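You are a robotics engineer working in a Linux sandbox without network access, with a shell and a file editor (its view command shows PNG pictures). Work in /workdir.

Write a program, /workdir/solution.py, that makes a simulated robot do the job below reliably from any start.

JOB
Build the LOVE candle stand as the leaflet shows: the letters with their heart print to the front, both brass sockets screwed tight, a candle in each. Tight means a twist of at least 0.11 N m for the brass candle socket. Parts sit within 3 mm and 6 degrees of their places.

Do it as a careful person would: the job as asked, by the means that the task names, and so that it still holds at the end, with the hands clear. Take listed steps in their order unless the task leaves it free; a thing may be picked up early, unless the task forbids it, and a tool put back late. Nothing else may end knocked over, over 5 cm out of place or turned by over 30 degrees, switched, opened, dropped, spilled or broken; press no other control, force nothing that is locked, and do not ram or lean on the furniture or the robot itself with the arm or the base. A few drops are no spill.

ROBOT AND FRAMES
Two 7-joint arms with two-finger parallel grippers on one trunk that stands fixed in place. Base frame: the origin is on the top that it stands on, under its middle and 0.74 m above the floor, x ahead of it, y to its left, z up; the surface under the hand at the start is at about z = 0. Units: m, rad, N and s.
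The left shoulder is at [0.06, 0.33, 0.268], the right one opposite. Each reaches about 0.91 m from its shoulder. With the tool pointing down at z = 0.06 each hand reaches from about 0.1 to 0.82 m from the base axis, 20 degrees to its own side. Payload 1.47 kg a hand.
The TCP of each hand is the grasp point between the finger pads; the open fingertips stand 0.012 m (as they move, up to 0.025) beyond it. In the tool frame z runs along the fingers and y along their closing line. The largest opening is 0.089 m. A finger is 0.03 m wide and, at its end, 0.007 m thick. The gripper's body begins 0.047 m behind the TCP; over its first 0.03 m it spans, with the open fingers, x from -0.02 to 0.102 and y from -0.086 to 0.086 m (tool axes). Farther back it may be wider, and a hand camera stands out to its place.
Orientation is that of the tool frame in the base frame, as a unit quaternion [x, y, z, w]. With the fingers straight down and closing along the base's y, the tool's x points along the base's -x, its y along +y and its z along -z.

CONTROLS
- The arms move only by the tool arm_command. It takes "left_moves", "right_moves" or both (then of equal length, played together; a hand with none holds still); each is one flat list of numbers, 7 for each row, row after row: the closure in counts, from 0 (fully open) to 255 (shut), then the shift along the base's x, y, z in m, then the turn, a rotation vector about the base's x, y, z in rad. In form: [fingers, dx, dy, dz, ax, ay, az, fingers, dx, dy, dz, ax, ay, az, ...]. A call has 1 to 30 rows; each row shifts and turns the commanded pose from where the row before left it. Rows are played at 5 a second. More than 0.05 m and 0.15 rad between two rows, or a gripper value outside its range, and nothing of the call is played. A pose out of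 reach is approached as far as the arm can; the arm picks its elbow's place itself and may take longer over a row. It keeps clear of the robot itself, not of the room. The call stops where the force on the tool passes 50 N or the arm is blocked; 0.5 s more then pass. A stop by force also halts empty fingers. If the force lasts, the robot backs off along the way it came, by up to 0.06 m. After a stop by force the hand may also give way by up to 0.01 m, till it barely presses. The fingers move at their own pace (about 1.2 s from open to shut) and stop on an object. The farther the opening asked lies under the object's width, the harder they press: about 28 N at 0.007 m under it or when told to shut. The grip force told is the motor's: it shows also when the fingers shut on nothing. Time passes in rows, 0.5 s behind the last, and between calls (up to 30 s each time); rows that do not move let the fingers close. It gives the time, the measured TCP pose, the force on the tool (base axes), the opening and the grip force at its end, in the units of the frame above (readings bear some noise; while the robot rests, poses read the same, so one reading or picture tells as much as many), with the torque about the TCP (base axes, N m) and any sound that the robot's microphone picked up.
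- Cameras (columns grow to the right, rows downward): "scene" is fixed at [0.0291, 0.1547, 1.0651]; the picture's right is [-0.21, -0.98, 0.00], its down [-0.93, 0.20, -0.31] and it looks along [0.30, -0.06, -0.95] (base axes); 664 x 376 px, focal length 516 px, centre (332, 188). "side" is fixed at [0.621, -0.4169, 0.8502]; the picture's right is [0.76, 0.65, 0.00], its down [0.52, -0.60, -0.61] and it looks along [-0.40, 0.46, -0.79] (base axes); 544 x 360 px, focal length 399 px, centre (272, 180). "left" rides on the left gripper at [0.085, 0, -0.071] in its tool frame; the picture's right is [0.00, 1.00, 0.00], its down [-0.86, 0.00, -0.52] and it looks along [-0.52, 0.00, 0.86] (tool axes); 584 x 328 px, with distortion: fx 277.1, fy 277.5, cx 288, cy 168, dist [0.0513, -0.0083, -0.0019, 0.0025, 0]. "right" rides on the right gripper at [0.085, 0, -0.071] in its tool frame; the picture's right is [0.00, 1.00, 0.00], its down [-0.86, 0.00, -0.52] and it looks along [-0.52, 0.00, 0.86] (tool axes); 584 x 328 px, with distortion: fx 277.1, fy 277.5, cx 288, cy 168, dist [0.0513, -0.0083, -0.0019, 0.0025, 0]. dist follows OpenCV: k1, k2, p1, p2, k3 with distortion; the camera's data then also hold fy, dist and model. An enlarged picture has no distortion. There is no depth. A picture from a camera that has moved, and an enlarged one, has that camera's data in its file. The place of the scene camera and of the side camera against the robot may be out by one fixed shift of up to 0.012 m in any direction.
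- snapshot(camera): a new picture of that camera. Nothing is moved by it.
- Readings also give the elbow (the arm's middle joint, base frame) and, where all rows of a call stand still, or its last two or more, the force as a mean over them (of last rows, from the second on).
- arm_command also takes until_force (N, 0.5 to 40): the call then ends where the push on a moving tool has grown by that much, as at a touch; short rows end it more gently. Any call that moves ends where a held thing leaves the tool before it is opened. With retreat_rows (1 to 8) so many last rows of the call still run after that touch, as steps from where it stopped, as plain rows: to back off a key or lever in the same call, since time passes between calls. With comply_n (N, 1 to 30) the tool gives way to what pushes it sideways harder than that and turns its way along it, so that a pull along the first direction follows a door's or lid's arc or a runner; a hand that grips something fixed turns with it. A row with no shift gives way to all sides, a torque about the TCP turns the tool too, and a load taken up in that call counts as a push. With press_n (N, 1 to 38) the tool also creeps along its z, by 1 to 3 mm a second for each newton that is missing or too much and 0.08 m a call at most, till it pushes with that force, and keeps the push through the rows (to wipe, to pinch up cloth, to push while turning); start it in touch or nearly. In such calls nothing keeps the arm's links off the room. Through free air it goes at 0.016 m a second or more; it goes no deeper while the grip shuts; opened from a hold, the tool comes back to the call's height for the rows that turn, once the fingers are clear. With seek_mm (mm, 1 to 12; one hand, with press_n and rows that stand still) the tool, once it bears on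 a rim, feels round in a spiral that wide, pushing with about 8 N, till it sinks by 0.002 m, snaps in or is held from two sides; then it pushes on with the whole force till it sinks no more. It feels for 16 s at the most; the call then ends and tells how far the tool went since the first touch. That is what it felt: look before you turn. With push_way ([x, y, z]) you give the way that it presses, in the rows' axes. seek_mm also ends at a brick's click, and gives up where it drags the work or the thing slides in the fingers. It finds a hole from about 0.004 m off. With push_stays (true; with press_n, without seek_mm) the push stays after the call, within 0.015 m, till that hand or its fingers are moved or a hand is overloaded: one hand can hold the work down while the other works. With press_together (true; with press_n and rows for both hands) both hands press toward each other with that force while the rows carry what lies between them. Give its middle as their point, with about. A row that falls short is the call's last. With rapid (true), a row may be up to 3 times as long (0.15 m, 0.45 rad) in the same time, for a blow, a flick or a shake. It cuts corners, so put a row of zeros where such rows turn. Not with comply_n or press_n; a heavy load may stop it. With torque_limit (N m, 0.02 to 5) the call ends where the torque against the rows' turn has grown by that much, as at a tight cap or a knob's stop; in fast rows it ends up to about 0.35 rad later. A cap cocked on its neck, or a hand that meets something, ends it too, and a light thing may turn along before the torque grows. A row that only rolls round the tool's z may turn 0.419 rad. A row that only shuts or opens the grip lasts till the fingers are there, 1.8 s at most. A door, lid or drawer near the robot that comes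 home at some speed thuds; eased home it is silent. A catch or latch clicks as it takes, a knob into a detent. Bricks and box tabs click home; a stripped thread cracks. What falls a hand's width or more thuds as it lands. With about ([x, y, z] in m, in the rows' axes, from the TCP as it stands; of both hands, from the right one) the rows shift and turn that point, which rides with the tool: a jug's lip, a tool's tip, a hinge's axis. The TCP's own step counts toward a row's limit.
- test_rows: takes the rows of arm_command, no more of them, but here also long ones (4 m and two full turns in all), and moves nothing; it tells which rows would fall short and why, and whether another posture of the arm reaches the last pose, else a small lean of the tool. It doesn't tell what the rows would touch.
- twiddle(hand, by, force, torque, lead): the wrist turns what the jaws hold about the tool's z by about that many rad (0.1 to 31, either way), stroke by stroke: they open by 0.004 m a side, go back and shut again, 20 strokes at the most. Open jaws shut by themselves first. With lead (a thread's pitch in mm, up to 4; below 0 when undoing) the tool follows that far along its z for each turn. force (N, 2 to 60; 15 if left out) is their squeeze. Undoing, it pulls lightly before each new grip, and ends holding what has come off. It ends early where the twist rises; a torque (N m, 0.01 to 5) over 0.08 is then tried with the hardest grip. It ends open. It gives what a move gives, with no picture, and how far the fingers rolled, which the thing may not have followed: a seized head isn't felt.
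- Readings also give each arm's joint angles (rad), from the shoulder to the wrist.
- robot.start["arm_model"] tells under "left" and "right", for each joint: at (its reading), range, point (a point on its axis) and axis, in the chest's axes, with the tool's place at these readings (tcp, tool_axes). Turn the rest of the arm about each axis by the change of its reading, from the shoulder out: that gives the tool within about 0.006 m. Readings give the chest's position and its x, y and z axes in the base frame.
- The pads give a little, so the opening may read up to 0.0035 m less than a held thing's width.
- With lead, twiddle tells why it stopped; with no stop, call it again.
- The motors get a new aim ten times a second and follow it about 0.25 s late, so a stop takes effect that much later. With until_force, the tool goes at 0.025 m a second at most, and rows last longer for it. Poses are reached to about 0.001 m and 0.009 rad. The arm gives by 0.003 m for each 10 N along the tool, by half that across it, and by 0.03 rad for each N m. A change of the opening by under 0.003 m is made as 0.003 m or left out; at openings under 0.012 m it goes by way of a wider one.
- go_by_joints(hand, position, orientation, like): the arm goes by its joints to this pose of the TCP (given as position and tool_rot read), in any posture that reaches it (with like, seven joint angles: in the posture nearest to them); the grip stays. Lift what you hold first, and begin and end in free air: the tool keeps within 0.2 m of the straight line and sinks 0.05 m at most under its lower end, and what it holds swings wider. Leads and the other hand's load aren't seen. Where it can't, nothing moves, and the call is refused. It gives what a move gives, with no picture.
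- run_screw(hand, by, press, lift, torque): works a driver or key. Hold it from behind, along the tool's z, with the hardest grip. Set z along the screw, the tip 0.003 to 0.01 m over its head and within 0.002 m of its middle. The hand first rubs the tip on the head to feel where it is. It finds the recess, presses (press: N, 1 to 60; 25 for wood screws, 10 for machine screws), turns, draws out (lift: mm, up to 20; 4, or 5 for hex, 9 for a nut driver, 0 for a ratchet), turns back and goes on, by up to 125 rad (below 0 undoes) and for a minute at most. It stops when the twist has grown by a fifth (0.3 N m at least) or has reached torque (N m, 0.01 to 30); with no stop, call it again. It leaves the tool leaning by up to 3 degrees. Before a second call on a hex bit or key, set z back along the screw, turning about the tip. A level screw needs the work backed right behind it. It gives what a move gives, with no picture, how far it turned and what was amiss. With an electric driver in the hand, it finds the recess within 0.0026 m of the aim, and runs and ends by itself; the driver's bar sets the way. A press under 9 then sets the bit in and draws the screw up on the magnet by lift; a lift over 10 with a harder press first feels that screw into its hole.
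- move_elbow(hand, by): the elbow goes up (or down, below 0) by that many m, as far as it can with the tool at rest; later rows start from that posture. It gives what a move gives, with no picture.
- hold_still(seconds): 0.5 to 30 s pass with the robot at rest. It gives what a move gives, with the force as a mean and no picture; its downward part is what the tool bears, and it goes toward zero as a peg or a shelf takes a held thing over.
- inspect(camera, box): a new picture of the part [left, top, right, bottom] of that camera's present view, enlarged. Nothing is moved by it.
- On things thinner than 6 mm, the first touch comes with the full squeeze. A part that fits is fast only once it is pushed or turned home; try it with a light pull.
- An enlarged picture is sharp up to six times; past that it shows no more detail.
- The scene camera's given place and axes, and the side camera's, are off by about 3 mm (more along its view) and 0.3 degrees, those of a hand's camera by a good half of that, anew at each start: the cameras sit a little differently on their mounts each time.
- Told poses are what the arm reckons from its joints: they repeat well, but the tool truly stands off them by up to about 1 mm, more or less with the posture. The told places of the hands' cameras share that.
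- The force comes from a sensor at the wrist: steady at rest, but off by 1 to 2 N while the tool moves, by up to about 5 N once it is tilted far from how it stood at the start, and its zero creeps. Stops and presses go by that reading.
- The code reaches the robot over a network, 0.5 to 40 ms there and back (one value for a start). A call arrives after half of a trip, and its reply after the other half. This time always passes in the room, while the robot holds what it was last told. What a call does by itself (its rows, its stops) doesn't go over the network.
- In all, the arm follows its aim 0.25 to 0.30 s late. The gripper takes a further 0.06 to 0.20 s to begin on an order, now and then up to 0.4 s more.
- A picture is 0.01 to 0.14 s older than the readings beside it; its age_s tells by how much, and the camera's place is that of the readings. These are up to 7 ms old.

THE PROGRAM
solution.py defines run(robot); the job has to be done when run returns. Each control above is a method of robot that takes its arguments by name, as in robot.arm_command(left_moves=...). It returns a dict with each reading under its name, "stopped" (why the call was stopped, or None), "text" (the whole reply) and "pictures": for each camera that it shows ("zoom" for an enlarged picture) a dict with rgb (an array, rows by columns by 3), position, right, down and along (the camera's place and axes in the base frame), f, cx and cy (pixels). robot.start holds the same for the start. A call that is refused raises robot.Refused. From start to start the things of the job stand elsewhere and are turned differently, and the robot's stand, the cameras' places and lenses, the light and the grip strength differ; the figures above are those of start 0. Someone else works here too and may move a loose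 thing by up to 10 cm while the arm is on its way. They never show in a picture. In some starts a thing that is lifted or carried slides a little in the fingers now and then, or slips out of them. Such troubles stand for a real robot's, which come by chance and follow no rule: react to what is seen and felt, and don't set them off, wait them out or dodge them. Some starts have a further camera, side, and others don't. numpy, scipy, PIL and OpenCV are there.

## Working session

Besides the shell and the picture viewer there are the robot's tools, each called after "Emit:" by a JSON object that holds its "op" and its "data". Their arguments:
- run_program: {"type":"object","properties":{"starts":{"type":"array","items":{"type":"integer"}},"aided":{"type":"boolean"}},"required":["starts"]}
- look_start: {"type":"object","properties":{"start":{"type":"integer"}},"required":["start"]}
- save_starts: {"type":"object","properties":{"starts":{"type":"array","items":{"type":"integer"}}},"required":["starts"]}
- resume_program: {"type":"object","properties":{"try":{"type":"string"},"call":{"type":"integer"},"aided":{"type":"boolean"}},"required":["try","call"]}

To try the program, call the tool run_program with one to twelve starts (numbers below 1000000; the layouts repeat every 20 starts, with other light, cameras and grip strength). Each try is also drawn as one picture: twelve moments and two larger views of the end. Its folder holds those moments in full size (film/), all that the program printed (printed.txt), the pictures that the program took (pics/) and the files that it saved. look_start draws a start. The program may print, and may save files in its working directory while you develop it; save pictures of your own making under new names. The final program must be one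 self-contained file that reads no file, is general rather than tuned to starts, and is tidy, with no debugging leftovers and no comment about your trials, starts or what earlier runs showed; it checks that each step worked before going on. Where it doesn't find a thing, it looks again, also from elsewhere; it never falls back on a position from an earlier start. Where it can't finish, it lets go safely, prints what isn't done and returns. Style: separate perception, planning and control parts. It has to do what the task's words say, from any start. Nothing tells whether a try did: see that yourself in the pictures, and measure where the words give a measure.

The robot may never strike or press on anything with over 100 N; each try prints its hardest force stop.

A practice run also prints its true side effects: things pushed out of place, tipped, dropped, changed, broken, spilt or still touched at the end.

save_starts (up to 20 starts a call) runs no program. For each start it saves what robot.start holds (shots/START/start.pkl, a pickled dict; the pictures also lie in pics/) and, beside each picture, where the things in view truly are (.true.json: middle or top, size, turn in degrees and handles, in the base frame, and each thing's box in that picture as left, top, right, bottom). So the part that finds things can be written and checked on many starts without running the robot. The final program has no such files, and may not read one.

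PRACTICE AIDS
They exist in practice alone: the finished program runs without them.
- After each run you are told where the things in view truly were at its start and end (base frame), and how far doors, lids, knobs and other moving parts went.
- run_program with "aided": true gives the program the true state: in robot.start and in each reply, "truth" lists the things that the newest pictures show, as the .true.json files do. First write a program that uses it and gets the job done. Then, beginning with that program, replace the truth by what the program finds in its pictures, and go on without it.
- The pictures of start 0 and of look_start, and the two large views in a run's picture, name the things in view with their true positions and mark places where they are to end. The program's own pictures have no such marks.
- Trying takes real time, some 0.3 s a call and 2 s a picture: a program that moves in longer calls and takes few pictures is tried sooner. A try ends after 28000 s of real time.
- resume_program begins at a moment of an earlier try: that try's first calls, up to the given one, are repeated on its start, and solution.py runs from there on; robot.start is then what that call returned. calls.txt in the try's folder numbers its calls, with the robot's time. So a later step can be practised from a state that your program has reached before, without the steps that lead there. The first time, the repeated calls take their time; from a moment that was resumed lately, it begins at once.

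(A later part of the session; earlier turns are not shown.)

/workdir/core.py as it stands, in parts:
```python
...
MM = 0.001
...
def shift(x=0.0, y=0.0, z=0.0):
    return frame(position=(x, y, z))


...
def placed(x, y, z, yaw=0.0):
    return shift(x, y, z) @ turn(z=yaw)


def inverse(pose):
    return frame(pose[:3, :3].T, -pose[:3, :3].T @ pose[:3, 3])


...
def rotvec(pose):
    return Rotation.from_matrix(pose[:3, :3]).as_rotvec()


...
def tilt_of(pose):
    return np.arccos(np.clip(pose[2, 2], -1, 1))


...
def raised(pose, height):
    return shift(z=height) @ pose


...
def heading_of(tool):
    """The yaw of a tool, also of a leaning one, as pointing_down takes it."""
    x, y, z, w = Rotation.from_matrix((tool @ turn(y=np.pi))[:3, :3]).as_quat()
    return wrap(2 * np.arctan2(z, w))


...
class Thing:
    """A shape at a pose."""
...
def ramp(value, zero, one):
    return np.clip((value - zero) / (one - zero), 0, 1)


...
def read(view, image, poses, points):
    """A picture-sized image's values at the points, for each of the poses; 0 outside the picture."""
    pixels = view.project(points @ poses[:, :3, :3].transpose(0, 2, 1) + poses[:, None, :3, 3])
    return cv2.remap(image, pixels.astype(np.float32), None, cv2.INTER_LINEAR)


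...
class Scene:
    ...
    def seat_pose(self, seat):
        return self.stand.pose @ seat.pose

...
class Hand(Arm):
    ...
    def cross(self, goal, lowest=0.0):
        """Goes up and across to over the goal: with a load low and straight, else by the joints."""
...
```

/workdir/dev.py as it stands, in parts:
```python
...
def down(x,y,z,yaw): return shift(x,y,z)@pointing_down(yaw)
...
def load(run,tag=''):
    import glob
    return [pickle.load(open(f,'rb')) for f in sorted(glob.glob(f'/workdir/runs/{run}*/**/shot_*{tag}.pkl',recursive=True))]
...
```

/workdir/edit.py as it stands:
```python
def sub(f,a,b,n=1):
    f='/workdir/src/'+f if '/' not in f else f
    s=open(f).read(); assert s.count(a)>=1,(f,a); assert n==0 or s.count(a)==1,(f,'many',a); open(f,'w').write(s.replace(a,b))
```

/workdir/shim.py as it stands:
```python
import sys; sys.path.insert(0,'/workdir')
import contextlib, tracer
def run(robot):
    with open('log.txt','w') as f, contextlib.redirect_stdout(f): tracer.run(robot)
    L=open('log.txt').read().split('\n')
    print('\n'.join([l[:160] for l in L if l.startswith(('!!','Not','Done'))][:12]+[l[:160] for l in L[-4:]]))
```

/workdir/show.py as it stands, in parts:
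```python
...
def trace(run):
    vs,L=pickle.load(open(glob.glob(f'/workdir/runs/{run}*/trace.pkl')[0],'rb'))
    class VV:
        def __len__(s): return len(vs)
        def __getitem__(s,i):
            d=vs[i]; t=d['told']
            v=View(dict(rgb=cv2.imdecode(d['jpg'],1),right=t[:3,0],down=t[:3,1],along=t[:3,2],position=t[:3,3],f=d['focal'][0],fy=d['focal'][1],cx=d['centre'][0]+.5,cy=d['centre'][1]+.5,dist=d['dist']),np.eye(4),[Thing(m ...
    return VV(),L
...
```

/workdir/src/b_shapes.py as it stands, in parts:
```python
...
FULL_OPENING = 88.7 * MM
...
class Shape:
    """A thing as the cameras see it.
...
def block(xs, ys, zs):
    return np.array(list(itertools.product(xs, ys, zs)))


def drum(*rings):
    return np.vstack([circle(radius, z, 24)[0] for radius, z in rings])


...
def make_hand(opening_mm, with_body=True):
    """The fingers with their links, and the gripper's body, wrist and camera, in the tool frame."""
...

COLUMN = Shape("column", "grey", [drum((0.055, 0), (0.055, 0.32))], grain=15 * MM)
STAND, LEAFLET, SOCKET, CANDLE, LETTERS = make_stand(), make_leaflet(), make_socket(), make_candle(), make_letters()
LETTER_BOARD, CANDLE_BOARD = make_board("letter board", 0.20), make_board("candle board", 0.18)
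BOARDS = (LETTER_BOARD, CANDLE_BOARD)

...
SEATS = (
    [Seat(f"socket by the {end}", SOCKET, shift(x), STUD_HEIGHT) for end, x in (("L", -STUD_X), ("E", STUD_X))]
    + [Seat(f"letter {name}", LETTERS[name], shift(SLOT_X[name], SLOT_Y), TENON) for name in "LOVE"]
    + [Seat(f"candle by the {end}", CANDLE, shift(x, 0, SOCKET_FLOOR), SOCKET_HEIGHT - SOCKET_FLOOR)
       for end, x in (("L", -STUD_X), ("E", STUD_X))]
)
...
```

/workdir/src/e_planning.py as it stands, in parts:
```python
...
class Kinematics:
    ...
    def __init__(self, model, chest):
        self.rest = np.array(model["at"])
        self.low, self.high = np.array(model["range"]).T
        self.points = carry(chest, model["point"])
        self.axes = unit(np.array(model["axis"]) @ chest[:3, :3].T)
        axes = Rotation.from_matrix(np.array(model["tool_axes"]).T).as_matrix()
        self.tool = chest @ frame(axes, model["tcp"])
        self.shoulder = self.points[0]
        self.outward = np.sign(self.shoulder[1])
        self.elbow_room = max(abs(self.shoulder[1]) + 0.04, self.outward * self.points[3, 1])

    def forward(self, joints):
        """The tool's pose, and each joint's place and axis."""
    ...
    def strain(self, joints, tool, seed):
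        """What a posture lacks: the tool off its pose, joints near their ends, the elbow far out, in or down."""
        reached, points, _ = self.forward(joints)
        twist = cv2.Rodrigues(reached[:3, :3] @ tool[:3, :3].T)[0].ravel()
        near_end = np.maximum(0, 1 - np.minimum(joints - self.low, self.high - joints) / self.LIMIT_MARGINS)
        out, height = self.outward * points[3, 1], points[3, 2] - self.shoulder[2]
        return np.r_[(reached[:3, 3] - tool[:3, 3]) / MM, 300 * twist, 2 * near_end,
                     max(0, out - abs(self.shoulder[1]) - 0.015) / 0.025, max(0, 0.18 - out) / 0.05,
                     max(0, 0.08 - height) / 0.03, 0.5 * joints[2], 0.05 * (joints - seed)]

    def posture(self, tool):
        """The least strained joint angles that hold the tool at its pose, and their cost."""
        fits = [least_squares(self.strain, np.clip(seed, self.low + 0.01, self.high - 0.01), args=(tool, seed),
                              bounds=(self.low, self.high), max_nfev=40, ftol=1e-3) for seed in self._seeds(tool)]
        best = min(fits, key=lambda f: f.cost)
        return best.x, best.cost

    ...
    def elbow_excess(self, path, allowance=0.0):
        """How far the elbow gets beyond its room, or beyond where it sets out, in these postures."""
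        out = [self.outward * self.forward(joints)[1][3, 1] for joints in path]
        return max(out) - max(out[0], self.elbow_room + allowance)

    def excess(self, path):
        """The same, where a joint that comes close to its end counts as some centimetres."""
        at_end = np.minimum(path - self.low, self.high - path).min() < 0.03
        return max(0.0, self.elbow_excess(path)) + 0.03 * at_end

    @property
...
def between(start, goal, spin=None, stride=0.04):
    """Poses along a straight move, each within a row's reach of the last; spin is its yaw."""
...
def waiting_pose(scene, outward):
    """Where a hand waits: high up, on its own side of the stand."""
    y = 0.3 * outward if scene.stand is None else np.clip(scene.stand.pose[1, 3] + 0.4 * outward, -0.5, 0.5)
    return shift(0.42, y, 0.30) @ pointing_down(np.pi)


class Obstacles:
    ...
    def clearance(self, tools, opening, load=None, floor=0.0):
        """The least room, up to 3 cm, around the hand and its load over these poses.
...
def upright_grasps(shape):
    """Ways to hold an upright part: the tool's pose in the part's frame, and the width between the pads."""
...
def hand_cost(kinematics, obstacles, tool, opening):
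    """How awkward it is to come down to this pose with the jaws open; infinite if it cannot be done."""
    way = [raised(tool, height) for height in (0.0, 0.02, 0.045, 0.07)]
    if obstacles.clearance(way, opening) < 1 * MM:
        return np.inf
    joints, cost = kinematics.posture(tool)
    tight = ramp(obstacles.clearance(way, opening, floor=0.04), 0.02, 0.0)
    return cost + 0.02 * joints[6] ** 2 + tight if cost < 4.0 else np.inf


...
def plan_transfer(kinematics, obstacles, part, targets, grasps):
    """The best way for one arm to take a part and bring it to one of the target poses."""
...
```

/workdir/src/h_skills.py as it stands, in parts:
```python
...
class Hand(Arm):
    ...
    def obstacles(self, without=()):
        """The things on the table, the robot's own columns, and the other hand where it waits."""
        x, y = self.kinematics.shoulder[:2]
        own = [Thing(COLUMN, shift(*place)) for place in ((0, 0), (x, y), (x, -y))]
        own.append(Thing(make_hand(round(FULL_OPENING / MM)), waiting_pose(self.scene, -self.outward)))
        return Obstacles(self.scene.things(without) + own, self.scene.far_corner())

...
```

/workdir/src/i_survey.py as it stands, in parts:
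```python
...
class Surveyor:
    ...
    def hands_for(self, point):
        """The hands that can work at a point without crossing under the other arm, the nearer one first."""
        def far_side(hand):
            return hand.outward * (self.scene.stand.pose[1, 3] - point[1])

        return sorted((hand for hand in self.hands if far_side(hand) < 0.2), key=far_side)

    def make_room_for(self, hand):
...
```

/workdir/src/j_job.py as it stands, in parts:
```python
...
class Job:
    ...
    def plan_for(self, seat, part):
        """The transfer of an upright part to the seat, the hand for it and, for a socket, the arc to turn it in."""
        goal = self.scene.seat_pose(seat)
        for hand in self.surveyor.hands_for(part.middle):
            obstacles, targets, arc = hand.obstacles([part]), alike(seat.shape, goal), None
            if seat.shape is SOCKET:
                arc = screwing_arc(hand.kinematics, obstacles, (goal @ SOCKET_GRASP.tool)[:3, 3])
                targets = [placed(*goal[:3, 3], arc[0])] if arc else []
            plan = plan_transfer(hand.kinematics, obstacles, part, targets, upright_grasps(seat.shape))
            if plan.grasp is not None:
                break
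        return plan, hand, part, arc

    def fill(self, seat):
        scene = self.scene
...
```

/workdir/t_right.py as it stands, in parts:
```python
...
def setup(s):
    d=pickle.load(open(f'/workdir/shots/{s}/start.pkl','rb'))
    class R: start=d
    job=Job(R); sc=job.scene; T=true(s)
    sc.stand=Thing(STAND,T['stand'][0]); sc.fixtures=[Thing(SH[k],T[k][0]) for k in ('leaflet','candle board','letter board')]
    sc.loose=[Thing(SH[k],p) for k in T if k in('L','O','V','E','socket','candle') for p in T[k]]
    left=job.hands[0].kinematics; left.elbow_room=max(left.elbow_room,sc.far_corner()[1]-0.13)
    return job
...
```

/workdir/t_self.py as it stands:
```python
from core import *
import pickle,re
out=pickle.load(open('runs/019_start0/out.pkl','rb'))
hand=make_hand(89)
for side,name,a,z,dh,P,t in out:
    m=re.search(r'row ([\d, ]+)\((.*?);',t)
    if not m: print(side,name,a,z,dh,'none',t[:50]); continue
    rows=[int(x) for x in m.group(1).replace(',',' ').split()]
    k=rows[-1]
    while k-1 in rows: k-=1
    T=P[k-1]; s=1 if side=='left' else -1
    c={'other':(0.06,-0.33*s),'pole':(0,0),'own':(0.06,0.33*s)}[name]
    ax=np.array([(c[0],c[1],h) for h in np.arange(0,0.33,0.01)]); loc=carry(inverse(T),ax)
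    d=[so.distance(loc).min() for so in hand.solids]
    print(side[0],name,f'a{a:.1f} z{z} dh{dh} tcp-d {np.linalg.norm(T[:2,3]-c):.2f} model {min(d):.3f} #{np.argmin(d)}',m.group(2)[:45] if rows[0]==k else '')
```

```bash
cd /workdir && cp shim.py solution.py && cat > t_cam.py <<'EOF'
from show import *
np.set_printoptions(precision=2,suppress=True,linewidth=200)
for run in ('016_start101','016_start102','016_start107','016_start108'):
    vs,L=pickle.load(open(f'runs/{run}/trace.pkl','rb'))
    groups={}
    for d in vs:
        if not d['hand']: continue
        T=d['hand'][0][1]; M=inverse(T)@d['told']
        if abs(d['focal'][0]-d['focal'][1])<1e-6 and d['dist'] is None and 0: continue
        key=tuple((inverse(d['told'])@d['pose'])[:3,3].round(6)); groups.setdefault(key,[]).append((T,d['told']))
    for key,G in groups.items():
        if len(G)<20 or not any(key): continue
        T=np.array([g[0] for g in G]); C=np.array([g[1] for g in G]); y=(C[:,:3,3]-T[:,:3,3]).ravel()*1e3
        o=f'{run} n{len(G)} cal {np.array(key)*1e3}'
        for name,A in (('mount',T[:,:3,:3].reshape(-1,3)),('mount+base',np.c_[T[:,:3,:3].reshape(-1,3),np.tile(np.eye(3),(len(G),1))[:,:2]])):
            x=np.linalg.lstsq(A,y,rcond=None)[0]; r=(y-A@x).reshape(-1,3); o+=f'\n   {name} {x} rms {r.std(0)} max {np.abs(r).max(0)}'
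        Rm=np.array([rotvec(inverse(t)@c@inverse(inverse(T[0])@C[0])) for t,c in zip(T,C)])*1e3
        o+=f'\n   rot rms {Rm.std(0)}'
        print(o)
EOF
python t_cam.py
```

```text
016_start101 n44 cal [-0.8  -0.97  1.45]
   mount [ 85.6    0.58 -71.64] rms [0.42 0.37 0.19] max [1.54 0.95 0.71]
   mount+base [ 85.16  -0.11 -71.72  -0.78  -0.62] rms [0.17 0.27 0.19] max [0.59 0.55 0.62]
   rot rms [0.85 0.81 0.65]
016_start101 n66 cal [-1.53 -0.38  3.46]
   mount [ 84.95  -0.22 -70.25] rms [0.22 0.28 0.14] max [1.21 0.79 0.34]
   mount+base [ 85.08   0.   -70.25  -0.73   0.06] rms [0.15 0.21 0.14] max [0.43 0.5  0.34]
   rot rms [0.88 0.93 0.81]
016_start102 n21 cal [0.75 0.58 0.67]
   mount [ 84.76   0.55 -70.26] rms [0.39 0.4  0.18] max [0.82 1.6  0.35]
   mount+base [ 84.89   0.   -70.26  -0.16  -0.86] rms [0.23 0.26 0.18] max [0.51 0.69 0.35]
   rot rms [0.94 0.94 1.35]
016_start102 n25 cal [-0.11 -3.23  5.34]
   mount [ 85.35   0.76 -71.93] rms [0.54 0.3  0.17] max [1.24 1.39 0.43]
   mount+base [ 85.09  -0.02 -71.92   0.47  -1.03] rms [0.18 0.18 0.17] max [0.33 0.59 0.43]
   rot rms [1.01 1.2  0.93]
016_start107 n107 cal [0.85 0.35 2.29]
   mount [ 85.31   0.58 -71.69] rms [0.43 0.22 0.17] max [0.91 1.14 0.47]
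   mount+base [ 85.05   0.02 -71.69   0.01  -0.84] rms [0.19 0.15 0.17] max [0.46 0.39 0.47]
   rot rms [0.92 0.95 0.98]
016_start107 n150 cal [2.07 0.93 2.66]
   mount [ 84.71  -0.03 -70.35] rms [0.28 0.26 0.18] max [1.31 0.99 0.47]
   mount+base [ 85.04   0.05 -70.35  -0.51  -0.42] rms [0.17 0.18 0.18] max [0.48 0.55 0.47]
   rot rms [0.9  0.92 0.79]
016_start108 n55 cal [ 2.72 -1.83 -1.65]
   mount [ 84.99  -0.23 -70.34] rms [0.23 0.25 0.21] max [0.88 1.02 0.53]
   mount+base [ 85.03   0.03 -70.34  -0.42  -0.53] rms [0.18 0.17 0.21] max [0.42 0.45 0.53]
   rot rms [1.31 0.92 0.78]
016_start108 n44 cal [ 2.51 -0.41  2.64]
   mount [ 85.93   0.13 -71.49] rms [0.3  0.31 0.23] max [0.89 1.23 0.66]
   mount+base [ 85.28  -0.05 -71.6    0.01  -0.79] rms [0.2  0.2  0.21] max [0.45 0.46 0.55]
   rot rms [0.79 0.94 0.89]
```

```bash
cd /workdir && cat > t_cam2.py <<'EOF'
import re,glob,numpy as np
np.set_printoptions(precision=2,suppress=True,linewidth=200)
for run in sorted(glob.glob('runs/016_*')):
    L=open(run+'/log.txt').read().split('\n'); D={'l':[],'r':[]}
    for i,l in enumerate(L):
        m=re.match(r'\s+true in hand (.{8}) \[(.*?)\] est \[(.*?)\]',l)
        if not m or 'letter l' in l: continue
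        t=np.array(m.group(2).split(),float); e=np.array(m.group(3).split(),float)
        for n in L[i:]:
            k=re.match(r' \w+ t\d+ (\w) tool\((\S+) (\S+) (\S+) h(\S+)\)',n)
            if k: break
        D[k.group(1)].append((float(k.group(5)),t[1],e[1]))
    for s,d in D.items():
        if len(d)<6: continue
        d=np.array(d); h=np.radians(d[:,0]); A=np.c_[-np.sin(h),np.cos(h)]
        o=f'{run} {s} n{len(d)} heads {sorted(set((d[:,0]/30).round()*30))}'
        for j in (1,2):
            x=np.linalg.lstsq(A,d[:,j],rcond=None)[0]; o+=f' | b {x} rms {np.std(d[:,j]-A@x):.2f}'
        print(o.replace('np.float64',''))
EOF
python t_cam2.py
```

```text
runs/016_start101 l n12 heads [(60.0), (90.0)] | b [ 0.18 -0.36] rms 0.26 | b [-0.61 -1.2 ] rms 0.25
runs/016_start101 r n21 heads [(-150.0), (-120.0), (-90.0), (-30.0), (-0.0), (120.0), (180.0)] | b [-0.75 -0.07] rms 0.45 | b [-0.41 -0.12] rms 0.24
runs/016_start107 l n22 heads [(-180.0), (120.0), (150.0)] | b [0.17 0.13] rms 0.26 | b [-0.29 -0.11] rms 0.19
runs/016_start107 r n21 heads [(-150.0), (-120.0), (-90.0), (-60.0), (-0.0), (120.0)] | b [ 0.14 -0.03] rms 0.23 | b [-0.33 -0.24] rms 0.39
runs/016_start108 l n14 heads [(90.0), (120.0)] | b [0.14 1.03] rms 0.29 | b [ 0.15 -0.45] rms 0.31
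runs/016_start108 r n20 heads [(-180.0), (-150.0), (-90.0), (-60.0), (-0.0), (30.0)] | b [-0.07 -0.59] rms 0.26 | b [-0.21 -0.34] rms 0.36
runs/016_start113 l n8 heads [(-90.0), (90.0)] | b [-0.35  2.41] rms 0.28 | b [-0.3   3.82] rms 0.16
runs/016_start113 r n8 heads [(-150.0), (-30.0), (30.0)] | b [0.47 0.32] rms 0.27 | b [ 0.34 -0.14] rms 0.20
runs/016_start114 l n10 heads [(90.0)] | b [-1.12 10.5 ] rms 0.23 | b [  0.33 -11.95] rms 0.44
runs/016_start114 r n8 heads [(-30.0), (30.0), (180.0)] | b [ 0.16 -0.14] rms 0.18 | b [0.33 0.24] rms 0.59
```

```bash
cd /workdir && python t_self.py | cut -c1-110 | grep -v "pole\|stretched" | awk '$2=="own" || $1=="l" || $1=="left"' | grep -v "row 1:" | awk '{print $1,$2,$3,$4,$5,$7,$9,$10,$16,$17,$18}' | column -c 200
```

```text
bash: column: command not found
```

```bash
cd /workdir && python t_self.py | cut -c1-110 | grep -v "pole\|stretched" | awk '$2=="own" || $1=="l" || $1=="left"' | grep -v "row 1:" | awk '{printf "%s %s %s %s %s d%s m%s%s | ", $1,$2,$3,$4,$5,$7,$9,$10; if(NR%3==0) print ""}'
```

```text
r own a1.0 z0.04 dh0 d0.20 m0.075#6 | r own a1.0 z0.04 dh1.57 d0.17 m0.057#3 | r own a1.0 z0.04 dh3.14 d0.16 m0.099#7 | 
r own a1.0 z0.1 dh0 d0.17 m0.045#6 | r own a1.0 z0.1 dh1.57 d0.14 m0.037#3 | r own a1.0 z0.1 dh3.14 d0.13 m0.069#7 | 
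r own a1.0 z0.2 dh0 d0.17 m0.045#6 | r own a1.0 z0.2 dh1.57 d0.14 m0.037#3 | r own a1.0 z0.2 dh3.14 d0.12 m0.060#7 | 
r own a1.0 z0.3 dh0 d0.07 m0.038#6 | r own a1.0 z0.3 dh1.57 d0.11 m0.027#4 | right own 1.0 0.3 3.14 devery misin | 
r own a0.5 z0.04 dh0 d0.20 m0.075#6 | r own a0.5 z0.04 dh1.57 d0.17 m0.057#3 | r own a0.5 z0.04 dh3.14 d0.16 m0.099#7 | 
r own a0.5 z0.1 dh0 d0.17 m0.045#6 | r own a0.5 z0.1 dh1.57 d0.15 m0.043#3 | r own a0.5 z0.1 dh3.14 d0.13 m0.069#7 | 
r own a0.5 z0.2 dh0 d0.17 m0.045#6 | r own a0.5 z0.2 dh1.57 d0.15 m0.043#3 | r own a0.5 z0.2 dh3.14 d0.12 m0.060#7 | 
r own a0.5 z0.3 dh0 d0.08 m0.038#6 | r own a0.5 z0.3 dh1.57 d0.11 m0.027#4 | right own 0.5 0.3 3.14 devery misin | 
l other a0.0 z0.04 dh0 d0.17 m0.045#6 | l other a0.0 z0.04 dh1.57 d0.15 m0.043#3 | l other a0.0 z0.04 dh3.14 d0.12 m0.060#7 | 
l other a0.0 z0.1 dh0 d0.17 m0.045#6 | l other a0.0 z0.1 dh1.57 d0.15 m0.043#3 | l other a0.0 z0.1 dh3.14 d0.13 m0.069#7 | 
l other a0.0 z0.2 dh0 d0.17 m0.045#6 | l other a0.0 z0.2 dh1.57 d0.15 m0.043#3 | l other a0.0 z0.2 dh3.14 d0.12 m0.060#7 | 
l other a0.6 z0.04 dh0 d0.17 m0.045#6 | l other a0.6 z0.04 dh1.57 d0.15 m0.043#3 | l other a0.6 z0.04 dh3.14 d0.14 m0.079#7 | 
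l other a0.6 z0.1 dh0 d0.16 m0.035#6 | l other a0.6 z0.1 dh1.57 d0.15 m0.043#3 | l other a0.6 z0.1 dh3.14 d0.14 m0.079#7 | 
l other a0.6 z0.2 dh0 d0.20 m0.075#6 | l other a0.6 z0.2 dh1.57 d0.18 m0.067#3 | l other a0.6 z0.2 dh3.14 d0.15 m0.089#7 | 
l other a0.6 z0.3 dh0 d0.18 m0.055#6 | l other a0.6 z0.3 dh1.57 d0.16 m0.073#4 | l other a0.6 z0.3 dh3.14 d0.14 m0.100#5 | 
l other a1.2 z0.04 dh0 d0.17 m0.045#6 | l other a1.2 z0.04 dh1.57 d0.17 m0.057#3 | l other a1.2 z0.04 dh3.14 d0.17 m0.109#7 | 
l other a1.2 z0.1 dh0 d0.17 m0.045#6 | l other a1.2 z0.1 dh1.57 d0.18 m0.063#3 | l other a1.2 z0.1 dh3.14 d0.17 m0.109#7 | 
l other a1.2 z0.2 dh0 d0.24 m0.115#6 | l other a1.2 z0.2 dh1.57 d0.22 m0.104#3 | l other a1.2 z0.2 dh3.14 d0.19 m0.129#7 | 
l other a1.2 z0.3 dh0 d0.22 m0.095#6 | l other a1.2 z0.3 dh1.57 d0.20 m0.113#4 | l other a1.2 z0.3 dh3.14 d0.17 m0.130#5 | 
l own a-1.0 z0.04 dh0 d0.20 m0.075#6 | l own a-1.0 z0.04 dh1.57 d0.16 m0.048#3 | l own a-1.0 z0.04 dh3.14 d0.16 m0.099#7 | 
l own a-1.0 z0.1 dh0 d0.17 m0.045#6 | l own a-1.0 z0.1 dh1.57 d0.14 m0.037#3 | l own a-1.0 z0.1 dh3.14 d0.13 m0.069#7 | 
l own a-1.0 z0.2 dh0 d0.17 m0.045#6 | l own a-1.0 z0.2 dh1.57 d0.15 m0.043#3 | l own a-1.0 z0.2 dh3.14 d0.12 m0.060#7 | 
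l own a-1.0 z0.3 dh0 d0.08 m0.038#6 | l own a-1.0 z0.3 dh1.57 d0.12 m0.033#4 | left own -1.0 0.3 3.14 devery misin | 
l own a-0.5 z0.04 dh0 d0.20 m0.075#6 | l own a-0.5 z0.04 dh1.57 d0.16 m0.048#3 | l own a-0.5 z0.04 dh3.14 d0.16 m0.099#7 | 
l own a-0.5 z0.1 dh0 d0.17 m0.045#6 | l own a-0.5 z0.1 dh1.57 d0.15 m0.043#3 | l own a-0.5 z0.1 dh3.14 d0.13 m0.069#7 | 
l own a-0.5 z0.2 dh0 d0.17 m0.045#6 | l own a-0.5 z0.2 dh1.57 d0.15 m0.043#3 | l own a-0.5 z0.2 dh3.14 d0.12 m0.060#7 | 
l own a-0.5 z0.3 dh0 d0.08 m0.038#6 | l own a-0.5 z0.3 dh1.57 d0.12 m0.033#4 | left own -0.5 0.3 3.14 devery misin | 
```

```bash
cd /workdir && grep -n -B10 -A4 -m1 "blocked\|leant" runs/016_start113/log.txt | cut -c1-250; grep -n -B8 -A3 -m1 "blocked\|leant" runs/016_start114/log.txt | cut -c1-250; grep " l tool" runs/016_start101/log.txt | awk '$NF!=""' | grep -E "j4 (2\.9|3\.)" | cut -c1-150 | head -20
```

```text
211- feel_down t473 l tool(347.7 -114.0 67.2 h-77) w12.0 ey0.22 j4 1.98 load(347.8 -114.4 26.9 y-76.7 t0.1) True
212- lower t473 l tool(347.7 -114.0 67.2 h-77) w12.0 ey0.22 j4 1.98 load(347.8 -114.4 26.9 y-76.7 t0.1) -7.579923999400176e-05
213- put_in t473 l tool(347.7 -114.0 67.2 h-77) w12.0 ey0.22 j4 1.98 load(347.8 -114.4 26.9 y-76.7 t0.1) 
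214- let_go t477 l tool(347.7 -114.2 139.3 h-77) w28.4 ey0.24 j4 1.93  
215-   fit#81 V s0.95 (347.9 -114.7 26.2 y-76.7 t0.2) d [ 0.3 -0.5 -0.8] [0.2 0.  0. ]
216- check_seat t477 l tool(347.7 -114.2 139.3 h-77) w28.4 ey0.24 j4 1.93  
217-== fill t477 letter V
218- go_by_joints t487 l tool(240.7 260.4 219.7 h91) w32.3 ey0.15 j4 2.78  
219-   fit#82 E s0.97 (240.6 260.3 15.0 y-90.1 t0.0) d [-0.1 -0.2  0. ] [ 0.   0.  -0.9]
220-   fit#83 E s0.89 (240.6 260.2 15.0 y-89.9 t0.0) d [-0.  -0.1  0. ] [0.  0.  0.2]
221:!! | the left forearm leant on something, up to 103 N
222-!! | stopped in row 1 (left hand): the arm was blocked (forearm on something outside); the commanded pose is now the measured one
223- feel_down t492 l tool(241.7 263.3 127.7 h90) w32.3 ey0.42 j4 3.08  True
224-!! SETBACK in take the fingers met something beside the E
225-Setback: the fingers met something beside the E.
296- put_in t586 l tool(314.7 -133.3 66.8 h95) w12.0 ey0.23 j4 1.96 load(313.5 -133.3 26.9 y-85.0 t0.1) 
297- let_go t590 l tool(315.0 -132.5 138.8 h95) w28.4 ey0.25 j4 1.93  
298-   fit#125 V s0.97 (313.3 -133.0 26.3 y-84.9 t0.1) d [-0.1 -0.  -0.7] [-0.1 -0.1 -0.1]
299- check_seat t590 l tool(315.0 -132.5 138.8 h95) w28.4 ey0.25 j4 1.93  
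300-== fill t590 letter V
301- go_by_joints t597 l tool(235.3 243.7 220.1 h92) w32.4 ey0.15 j4 2.76  
302-   fit#126 E s0.95 (232.8 243.7 15.0 y-88.9 t0.0) d [-2.7  0.1  0. ] [ 0.  0. -1.]
303-   fit#127 E s0.91 (233.4 243.5 15.0 y-88.6 t0.0) d [ 0.6 -0.2  0. ] [0.  0.  0.3]
304:!! | the left forearm leant on something, up to 94 N
305-!! | stopped in row 1 (left hand): the arm was blocked (forearm on something outside); the commanded pose is now the measured one
306- feel_down t602 l tool(234.2 246.2 127.3 h92) w32.4 ey0.42 j4 3.07  True
307-!! SETBACK in take the fingers met something beside the E
 feel_down t560 l tool(235.5 281.4 60.0 h69) w31.9 ey0.28 j4 3.04  False
 take t562 l tool(235.4 281.4 59.9 h69) w12.1 ey0.28 j4 3.04 load(235.1 281.7 15.0 y-111.4 t0.2) 
 lift t563 l tool(235.6 281.4 85.5 h69) w12.1 ey0.27 j4 3.02 load(235.4 281.7 40.6 y-111.4 t0.3) 
 feel_down t635 l tool(272.7 375.1 56.9 h69) w32.5 ey0.29 j4 2.97  False
 take t638 l tool(272.3 375.3 56.9 h69) w12.1 ey0.29 j4 2.98 load(271.8 375.4 15.0 y-111.1 t0.4) 
 lift t640 l tool(272.1 375.3 81.8 h69) w12.1 ey0.27 j4 2.95 load(271.3 375.3 39.9 y-111.0 t0.2) 
```

```bash
cd /workdir && cp -r src src_w4 && cat edit.py && python - <<'EOF'
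from edit import sub
P='src/e_planning.py'
sub(P,'''        """What a posture lacks: the tool off its pose, joints near their ends, the elbow far out, in or down."""
''','''        """What a posture lacks: the tool off its pose, joints near their ends, the elbow far out, in, back or down."""
''')
sub(P,'''        out, height = self.outward * points[3, 1], points[3, 2] - self.shoulder[2]
''','''        out, (ahead, _, height) = self.outward * points[3, 1], points[3] - self.shoulder
''')
sub(P,'''max(0, 0.08 - height) / 0.03, 0.5 * joints[2], 0.05 * (joints - seed)]''',
'''max(0, 0.08 - height) / 0.03, self.by_wall * max(0, -0.14 - ahead) / 0.02,
                     0.5 * joints[2], 0.05 * (joints - seed)]''')
sub(P,'''        self.outward = np.sign(self.shoulder[1])
''','''        self.outward = np.sign(self.shoulder[1])
        self.by_wall = self.outward > 0
''')
sub(P,'''        """The same, where a joint that comes close to its end counts as some centimetres."""
        at_end = np.minimum(path - self.low, self.high - path).min() < 0.03
        return max(0.0, self.elbow_excess(path)) + 0.03 * at_end
''','''        """The same, plus some centimetres if a joint comes near its end: there the arm may swing its elbow round."""
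        room = np.minimum(path - self.low, self.high - path).min()
        return max(0.0, self.elbow_excess(path)) + (0.03 + 0.1 * self.by_wall) * ramp(room, 0.12, 0.04)
''')
sub(P,'''    way = [raised(tool, height) for height in (0.0, 0.02, 0.045, 0.07)]
    if obstacles.clearance(way, opening) < 1 * MM:
        return np.inf
    joints, cost = kinematics.posture(tool)
    tight = ramp(obstacles.clearance(way, opening, floor=0.04), 0.02, 0.0)
    return cost + 0.02 * joints[6] ** 2 + tight if cost < 4.0 else np.inf
''','''    way = [raised(tool, height) for height in (0.0, 0.02, 0.045, 0.07, 0.11)]
    if obstacles.clearance(way, opening) < 1 * MM:
        return np.inf
    joints, cost = kinematics.posture(tool)
    if cost > 4.0:
        return np.inf
    tight = ramp(obstacles.clearance(way, opening, floor=0.04), 0.02, 0.0)
    return cost + 0.02 * joints[6] ** 2 + tight + 30 * kinematics.excess(kinematics.trace(joints, way))
''')
S='src/b_shapes.py'
sub(S,'''COLUMN = Shape("column", "grey", [drum((0.055, 0), (0.055, 0.32))], grain=15 * MM)
''','''COLUMN = Shape("column", "grey", [drum((0.055, 0), (0.055, 0.32))], grain=15 * MM)
WAITING_ARM = Shape("arm", "grey", [drum((0.11, 0.2), (0.11, 0.6)), block((0, 0.42), (-0.07, 0.07), (0.48, 0.62))],
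                    grain=20 * MM)
''')
H='src/h_skills.py'
sub(H,'''        """The things on the table, the robot's own columns, and the other hand where it waits."""
        x, y = self.kinematics.shoulder[:2]
        own = [Thing(COLUMN, shift(*place)) for place in ((0, 0), (x, y), (x, -y))]
        own.append(Thing(make_hand(round(FULL_OPENING / MM)), waiting_pose(self.scene, -self.outward)))
''','''        """The things on the table, the robot's own columns, and the other arm where it waits."""
        (x, y, _), waiting = self.kinematics.shoulder, waiting_pose(self.scene, -self.outward)
        own = [Thing(COLUMN, shift(*place)) for place in ((0, 0), (x, y), (x, -y))]
        own += [Thing(WAITING_ARM, placed(x, -y, 0, np.arctan2(waiting[1, 3] + y, waiting[0, 3] - x))),
                Thing(make_hand(round(FULL_OPENING / MM)), waiting)]
''')
I='src/i_survey.py'
sub(I,'''        """The hands that can work at a point without crossing under the other arm, the nearer one first."""
        def far_side(hand):
            return hand.outward * (self.scene.stand.pose[1, 3] - point[1])

        return sorted((hand for hand in self.hands if far_side(hand) < 0.2), key=far_side)
''','''        """Both hands, first the one on whose side of the stand the point lies."""
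        return sorted(self.hands, key=lambda hand: hand.outward * (self.scene.stand.pose[1, 3] - point[1]))
''')
J='src/j_job.py'
sub(J,'''        goal = self.scene.seat_pose(seat)
        for hand in self.surveyor.hands_for(part.middle):
''','''        goal, options = self.scene.seat_pose(seat), []
        for hand in self.surveyor.hands_for(part.middle):
''')
sub(J,'''            plan = plan_transfer(hand.kinematics, obstacles, part, targets, upright_grasps(seat.shape))
            if plan.grasp is not None:
                break
        return plan, hand, part, arc
''','''            plan = plan_transfer(hand.kinematics, obstacles, part, targets, upright_grasps(seat.shape))
            options.append((plan._replace(cost=plan.cost + 0.5 * len(options)), hand, part, arc))
            if plan.cost < 1.0:
                break
        return min(options, key=lambda option: option[0].cost)
''')
EOF
cat > t_near.py <<'EOF'
from t_right import *
np.set_printoptions(precision=2,suppress=True,linewidth=200)
def one(s):
    job=setup(s); sc=job.scene; o=f'{s:2d} room {job.hands[0].kinematics.elbow_room:.2f} '; X=''
    for seat in SEATS:
        parts=[p for p in sc.loose if p.shape is seat.shape]
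        pl,h,part,arc=min((job.plan_for(seat,p) for p in parts),key=lambda p:p[0].cost)
        o+=f' {h.side[0]}{pl.cost:.1f}'+(f'/{np.degrees(arc[1]):.0f}' if arc else '')
        if pl.grasp is None: o+=' NONE'; break
        K=h.kinematics
        for tag,T in (('from',pl.source@pl.grasp.tool),('to',pl.target@pl.grasp.tool)):
            q=K.posture(T)[0]
            path=K.trace(q,between(T,raised(T,0.16),stride=0.01)); E=[K.forward(j)[1][3,1] for j in path]
            if (K.by_wall and (path[:,3].max()>2.99 or max(E)>K.elbow_room)) or (pl.cost>2 and (K.by_wall or seat.shape is not SOCKET)) or (not K.by_wall and not seat.shape.walls):
                X+=f'\n    {seat.name[:9]:9} {h.side[0]} {tag} {T[:2,3]} lean {np.pi-tilt_of(T):.2f} h{np.degrees(heading_of(T)):.0f} q{q} j4max {path[:,3].max():.2f} ey {min(E):.2f}..{max(E):.2f}'
        sc.loose.remove(part); sc.filled.append(seat)
    return o+X
if __name__=='__main__':
    with Pool(2) as p:
        for o in p.imap(one,[int(a) for a in sys.argv[1:]] or range(20)): print(o,flush=True)
EOF
sh build.sh; time python t_near.py
```

```text
def sub(f,a,b,n=1):
    f='/workdir/src/'+f if '/' not in f else f
    s=open(f).read(); assert s.count(a)>=1,(f,a); assert n==0 or s.count(a)==1,(f,'many',a); open(f,'w').write(s.replace(a,b))
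 0 room 0.57  r1.0/225 r0.5/225 l0.1 l0.5 l0.5 l0.5 r0.3 r0.0
 1 room 0.46  l1.1/225 l3.9/150 l0.1 l1.5 l0.4 l1.1 r0.0 r0.0
    socket by l from [ 0.25 -0.35] lean 0.00 h135 q[ 1.11  1.17  0.46  0.79 -0.44  1.24  0.67] j4max 0.79 ey 0.05..0.06
    socket by l to [ 0.36 -0.17] lean 0.00 h-104 q[ 0.73  0.62  0.36  1.73 -0.28  0.84  2.53] j4max 1.73 ey 0.18..0.21
    letter O  l from [0.24 0.28] lean 0.50 h69 q[-0.49 -0.5   0.37  3.03  0.72  1.02 -2.65] j4max 3.03 ey 0.22..0.27
 2 room 0.40  r0.5/225 r0.9/225 l0.4 r0.7 l0.4 r2.3 r0.0 r0.0
    letter O  r from [0.24 0.21] lean 0.00 h-83 q[ 0.7   0.64  0.62  1.81 -0.48  0.85 -0.14] j4max 1.81 ey -0.21..-0.17
    letter O  r to [ 0.25 -0.  ] lean 0.00 h-52 q[ 1.11  0.01 -0.08  2.56  0.    0.57 -1.2 ] j4max 2.56 ey -0.36..-0.28
    letter E  r from [0.23 0.31] lean 0.50 h-83 q[ 0.64  0.78  0.66  1.83 -0.64  0.26 -0.05] j4max 1.84 ey -0.21..-0.16
    letter E  r to [ 0.33 -0.09] lean 0.50 h-52 q[ 0.62  0.01 -0.13  2.57  0.72  0.8  -2.31] j4max 2.57 ey -0.36..-0.30
 3 room 0.51  r0.6/165 l1.7/105 l0.1 r1.1 l0.3 l2.9 r0.0 r0.0
    letter O  r from [0.27 0.3 ] lean 0.50 h-70 q[ 0.6   0.8   0.67  1.77 -0.22  0.36 -0.71] j4max 1.77 ey -0.21..-0.17
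    letter O  r to [0.27 0.06] lean 0.50 h-79 q[ 1.    0.09  0.05  2.53  1.18  0.34 -1.82] j4max 2.56 ey -0.36..-0.26
    letter E  l from [0.23 0.39] lean 0.50 h110 q[-1.26 -0.57  0.54  3.05  0.85  1.07 -2.66] j4max 3.05 ey 0.12..0.21
    letter E  l to [ 0.29 -0.05] lean 0.50 h101 q[ 1.24  0.11 -0.12  2.52  1.43  0.13 -1.64] j4max 2.62 ey 0.25..0.37
 4 room 0.47  r0.7/195 r0.7/225 l0.1 r1.7 l0.3 l1.6 r0.0 r0.0
    letter O  r from [0.24 0.3 ] lean 0.50 h-100 q[ 0.71  0.73  0.56  1.85 -0.94  0.26  0.54] j4max 1.87 ey -0.22..-0.16
    letter O  r to [ 0.27 -0.03] lean 0.50 h106 q[ 1.45  0.21 -0.31  2.29 -0.3   1.06  2.63] j4max 2.29 ey -0.30..-0.22
    letter E  l from [0.26 0.4 ] lean 0.25 h80 q[-0.82 -0.48  0.41  3.    0.53  0.82 -2.63] j4max 3.00 ey 0.18..0.25
 5 room 0.51  r0.1/225 r0.3/225 l0.1 l0.5 l0.4 l0.5 r0.0 r0.0
 6 room 0.38  r0.5/225 r0.5/210 l0.1 l0.4 l0.3 l1.1 r0.0 r0.0
    letter E  l from [0.29 0.31] lean 0.00 h90 q[-0.63 -0.7   0.97  3.02  0.86  0.77 -2.06] j4max 3.02 ey 0.16..0.20
 7 room 0.56  r0.0/150 r0.2/225 l0.2 l0.3 l0.4 l0.8 r0.1 r0.0
 8 room 0.48  r0.5/150 r1.1/210 l0.2 r2.2 l0.3 l1.7 r0.1 r0.3
    letter O  r from [0.24 0.31] lean 0.25 h-90 q[ 0.85  0.78  0.52  1.61 -0.47  0.63 -0.02] j4max 1.61 ey -0.17..-0.13
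    letter O  r to [0.26 0.07] lean 0.25 h-72 q[ 1.18  0.13 -0.11  2.45  0.48  0.43 -1.24] j4max 2.45 ey -0.34..-0.25
    letter E  l from [0.24 0.41] lean 0.25 h90 q[-1.02 -0.59  0.53  3.04  0.66  0.89 -2.65] j4max 3.04 ey 0.14..0.21
 9 room 0.43  r0.8/225 r2.1/225 l0.0 r1.1 l0.3 l2.7 r0.0 r0.0
    letter O  r from [0.24 0.26] lean 0.50 h-90 q[ 0.75  0.6   0.48  2.05 -0.39  0.1  -0.1 ] j4max 2.06 ey -0.24..-0.17
    letter O  r to [0.27 0.04] lean 0.50 h-81 q[ 1.05  0.03 -0.01  2.6   1.24  0.32 -1.84] j4max 2.63 ey -0.38..-0.28
    letter E  l from [0.24 0.36] lean 0.50 h90 q[-0.82 -0.47  0.26  3.02  0.64  0.99 -2.65] j4max 3.02 ey 0.18..0.26
    letter E  l to [ 0.28 -0.08] lean 0.50 h99 q[ 1.18  0.15 -0.01  2.49  1.38  0.12 -1.6 ] j4max 2.58 ey 0.24..0.36
10 room 0.49  r0.8/225 r1.0/225 l0.1 l1.6 l0.4 l1.1 r0.0 r0.0
    letter O  l from [0.24 0.32] lean 0.50 h79 q[-0.67 -0.51  0.36  3.04  0.71  1.02 -2.65] j4max 3.04 ey 0.19..0.25
11 room 0.37  r0.1/225 r0.3/210 l0.0 l0.5 l0.3 l1.1 r0.0 r0.2
    letter E  l from [0.29 0.29] lean 0.00 h92 q[-0.52 -0.69  0.95  3.02  0.85  0.77 -1.92] j4max 3.02 ey 0.18..0.21
12 room 0.51  r0.1/225 r0.6/225 l0.1 l0.5 l0.3 l0.9 r0.0 r0.0
    letter E  l from [0.29 0.39] lean 0.00 h-78 q[-0.96 -0.61  0.91  3.    0.77  0.71  1.  ] j4max 3.00 ey 0.13..0.19
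13 room 0.37  r0.5/225 l3.8/150 l0.2 l0.5 l0.3 r1.5 r0.0 r0.0
    socket by l from [ 0.25 -0.35] lean 0.00 h82 q[ 1.05  1.18  0.59  0.83 -0.57  1.25 -0.22] j4max 0.83 ey 0.05..0.07
    socket by l to [ 0.37 -0.23] lean 0.00 h-106 q[ 0.66  0.87  0.59  1.39 -0.52  1.03  2.63] j4max 1.39 ey 0.15..0.17
    letter L  l to [0.32 0.01] lean 0.25 h104 q[ 1.02  0.02 -0.11  2.63  0.38  0.28 -0.77] j4max 2.63 ey 0.28..0.37
    letter E  r from [0.24 0.26] lean 0.50 h-90 q[ 0.73  0.6   0.49  2.05 -0.44  0.1  -0.06] j4max 2.06 ey -0.24..-0.18
    letter E  r to [ 0.36 -0.17] lean 0.50 h-76 q[ 0.54 -0.09 -0.28  2.69  0.79  0.7  -2.21] j4max 2.69 ey -0.38..-0.33
14 room 0.37  r0.4/225 r0.9/180 l0.0 l0.4 l0.7 r1.3 r0.0 r0.0
    letter L  l from [0.35 0.16] lean 0.00 h92 q[ 0.55 -0.08 -0.01  2.72 -0.    0.5  -0.99] j4max 2.72 ey 0.32..0.37
    letter E  r from [0.24 0.24] lean 0.50 h-88 q[ 0.78  0.54  0.46  2.13 -0.11  0.07 -0.37] j4max 2.13 ey -0.25..-0.18
    letter E  r to [ 0.32 -0.19] lean 0.50 h-85 q[ 0.13 -0.28  0.1   2.88  0.92  0.68 -2.19] j4max 2.88 ey -0.33..-0.33
15 room 0.42  r0.3/225 r0.5/225 l0.1 l0.6 l0.4 l1.0 r0.0 r0.0
    letter E  l from [0.3  0.34] lean 0.00 h-95 q[-0.79 -0.65  0.97  3.    0.83  0.74  0.87] j4max 3.00 ey 0.15..0.19
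16 room 0.46  r0.5/195 r0.4/225 l0.1 l0.8 l0.3 l0.8 r0.0 r0.0
17 room 0.38  r1.5/225 r0.2/225 l0.1 l0.4 l0.4 l0.9 r0.3 r0.0
    letter E  l from [0.3  0.31] lean 0.00 h-93 q[-0.57 -0.58  0.86  3.    0.72  0.68  1.12] j4max 3.00 ey 0.19..0.23
18 room 0.43  r0.7/225 l2.9/225 l0.1 l0.9 l0.4 l2.7 r0.0 r0.1
    socket by l from [ 0.26 -0.34] lean 0.00 h-60 q[ 0.91  1.18  0.78  0.95 -0.75  1.25 -2.63] j4max 0.95 ey 0.06..0.09
    socket by l to [ 0.27 -0.14] lean 0.00 h-141 q[ 1.2   0.38 -0.06  2.07  0.03  0.69  1.81] j4max 2.07 ey 0.18..0.24
    letter E  l from [0.24 0.36] lean 0.50 h90 q[-0.82 -0.47  0.26  3.02  0.64  0.99 -2.64] j4max 3.02 ey 0.18..0.26
    letter E  l to [ 0.28 -0.07] lean 0.50 h85 q[ 1.24  0.14 -0.17  2.48  1.24  0.31 -1.75] j4max 2.52 ey 0.25..0.36
19 room 0.41  r0.1/225 r0.2/225 l0.1 l0.5 l0.4 l1.1 r0.0 r0.0
    letter E  l from [0.29 0.34] lean 0.00 h91 q[-0.81 -0.72  1.02  3.01  0.9   0.8  -2.21] j4max 3.01 ey 0.14..0.17
real	5m15.286s
user	10m21.940s
sys	0m0.215s
```

```bash
cd /workdir && python - <<'EOF'
from t_right import *
np.set_printoptions(precision=3,suppress=True,linewidth=200)
job=setup(13); K=job.hands[0].kinematics
print(K.low,K.high); t,p,a=K.forward(np.zeros(7)); print(p,a,t[:3,3])
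def sv(q):
    tool,points,axes=K.forward(np.array(q)); J=np.vstack([np.cross(axes,tool[:3,3]-points).T,0.3*axes.T]); return np.linalg.svd(J)[1][-1]
for q in ([1.24,0.11,-0.12,2.52,1.43,0.13,-1.64],[1.18,0.15,-0.01,2.49,1.38,0.12,-1.6],[0.73,0.6,0.49,2.05,-0.44,0.1,-0.06],[1.02,0.02,-0.11,2.63,0.38,0.28,-0.77],[0.55,-0.08,-0.01,2.72,0,0.5,-0.99],[-0.82,-0.47,0.26,3.02,0.64,0.99,-2.65],[1.11,1.17,0.46,0.79,-0.44,1.24,0.67],[0.76,0.59,0.32,1.73,-0.23,0.85,-0.15],[1.24,0.14,-0.17,2.48,1.24,0.31,-1.75],[-0.49,-0.5,0.37,3.03,0.72,1.02,-2.65]): print(q,round(sv(q),3))
EOF
grep -n "put_in\|lower\|carry_to" runs/016_start101/log.txt | grep " l tool" | cut -c1-140
```

```text
[-3.054 -2.025 -3.054 -0.052 -3.054 -1.658 -3.054] [3.054 2.059 3.054 3.159 3.054 3.107 3.054]
[[ 0.06   0.33   0.268]
 [ 0.06   0.33   0.268]
 [ 0.06   0.33   0.561]
 [ 0.113  0.33   0.561]
 [ 0.035  0.33   0.903]
 [ 0.035  0.33   0.903]
 [-0.041  0.33   1.   ]] [[ 0.  0. -1.]
 [-0.  1.  0.]
 [-0.  0. -1.]
 [-0.  1. -0.]
 [-0. -0. -1.]
 [-0.  1. -0.]
 [ 0. -0. -1.]] [-0.041  0.33   1.15 ]
[1.24, 0.11, -0.12, 2.52, 1.43, 0.13, -1.64] 0.034
[1.18, 0.15, -0.01, 2.49, 1.38, 0.12, -1.6] 0.034
[0.73, 0.6, 0.49, 2.05, -0.44, 0.1, -0.06] 0.074
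[1.02, 0.02, -0.11, 2.63, 0.38, 0.28, -0.77] 0.055
[0.55, -0.08, -0.01, 2.72, 0, 0.5, -0.99] 0.097
[-0.82, -0.47, 0.26, 3.02, 0.64, 0.99, -2.65] 0.101
[1.11, 1.17, 0.46, 0.79, -0.44, 1.24, 0.67] 0.039
[0.76, 0.59, 0.32, 1.73, -0.23, 0.85, -0.15] 0.107
[1.24, 0.14, -0.17, 2.48, 1.24, 0.31, -1.75] 0.055
[-0.49, -0.5, 0.37, 3.03, 0.72, 1.02, -2.65] 0.096
211: carry_to t482 l tool(311.1 67.2 83.4 h101) w12.1 ey0.31 j4 2.61 load(312.2 58.7 43.4 y-79.2 t0.1) 
216: lower t483 l tool(311.4 67.2 82.3 h101) w12.1 ey0.31 j4 2.62 load(312.6 58.6 42.3 y-79.2 t0.2) 0.015315488244041654
218: lower t489 l tool(298.3 64.9 82.8 h101) w12.1 ey0.31 j4 2.64 load(299.5 56.3 42.8 y-79.2 t0.2) 0.015815488244041654
224: lower t493 l tool(311.6 67.1 82.0 h101) w12.1 ey0.30 j4 2.61 load(312.1 58.5 37.2 y-79.0 t0.2) 0.010187677598595287
229: lower t501 l tool(311.6 66.7 82.0 h100) w12.1 ey0.30 j4 2.61 load(312.1 58.0 37.2 y-79.4 t0.1) 0.010198738323026504
234: lower t508 l tool(312.4 68.4 82.1 h100) w12.1 ey0.31 j4 2.61 load(312.4 59.6 37.3 y-79.8 t0.4) 0.010313948813881434
236: lower t517 l tool(299.7 64.8 82.8 h100) w12.1 ey0.31 j4 2.62 load(299.6 56.3 37.9 y-79.3 t0.6) 0.010942964568918915
242: lower t524 l tool(310.8 67.4 82.0 h100) w12.1 ey0.30 j4 2.62 load(311.4 58.8 37.2 y-79.2 t0.1) 0.010228502262431573
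247: lower t533 l tool(311.8 67.4 82.2 h100) w12.1 ey0.30 j4 2.62 load(312.3 58.7 37.5 y-79.5 t0.4) 0.010450504302086303
252: lower t542 l tool(312.3 65.5 71.5 h100) w12.1 ey0.30 j4 2.61 load(312.3 56.7 26.8 y-79.3 t0.3) -0.00023329565534388821
253: put_in t542 l tool(312.3 65.5 71.5 h100) w12.1 ey0.30 j4 2.61 load(312.3 56.7 26.8 y-79.3 t0.3) 
272: carry_to t572 l tool(324.0 2.3 89.2 h101) w12.1 ey0.20 j4 2.61 load(323.0 2.4 44.3 y-79.2 t0.2) 
277: lower t576 l tool(324.5 0.6 71.9 h101) w12.1 ey0.19 j4 2.60 load(323.7 0.7 27.0 y-79.2 t0.2) 6.222965559833649e-07
278: put_in t576 l tool(324.5 0.6 71.9 h101) w12.1 ey0.19 j4 2.60 load(323.7 0.7 27.0 y-79.2 t0.2) 
299: carry_to t610 l tool(334.8 -54.9 84.6 h101) w12.1 ey0.26 j4 2.21 load(334.2 -55.9 45.1 y-79.2 t0.2) 
304: lower t617 l tool(334.2 -55.0 66.5 h101) w12.1 ey0.26 j4 2.21 load(333.4 -55.8 27.0 y-79.2 t0.4) -6.2038426751169495e-06
305: put_in t617 l tool(334.2 -55.0 66.5 h101) w12.1 ey0.26 j4 2.21 load(333.4 -55.8 27.0 y-79.2 t0.4) 
325: carry_to t651 l tool(346.6 -112.2 85.6 h101) w12.1 ey0.13 j4 2.13 load(345.4 -112.6 43.7 y-79.2 t0.2) 
330: lower t656 l tool(345.5 -112.5 68.9 h101) w12.1 ey0.12 j4 2.13 load(344.6 -112.8 27.0 y-79.1 t0.4) -9.859677186866561e-06
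331: put_in t656 l tool(345.5 -112.5 68.9 h101) w12.1 ey0.12 j4 2.13 load(344.6 -112.8 27.0 y-79.1 t0.4) 
```

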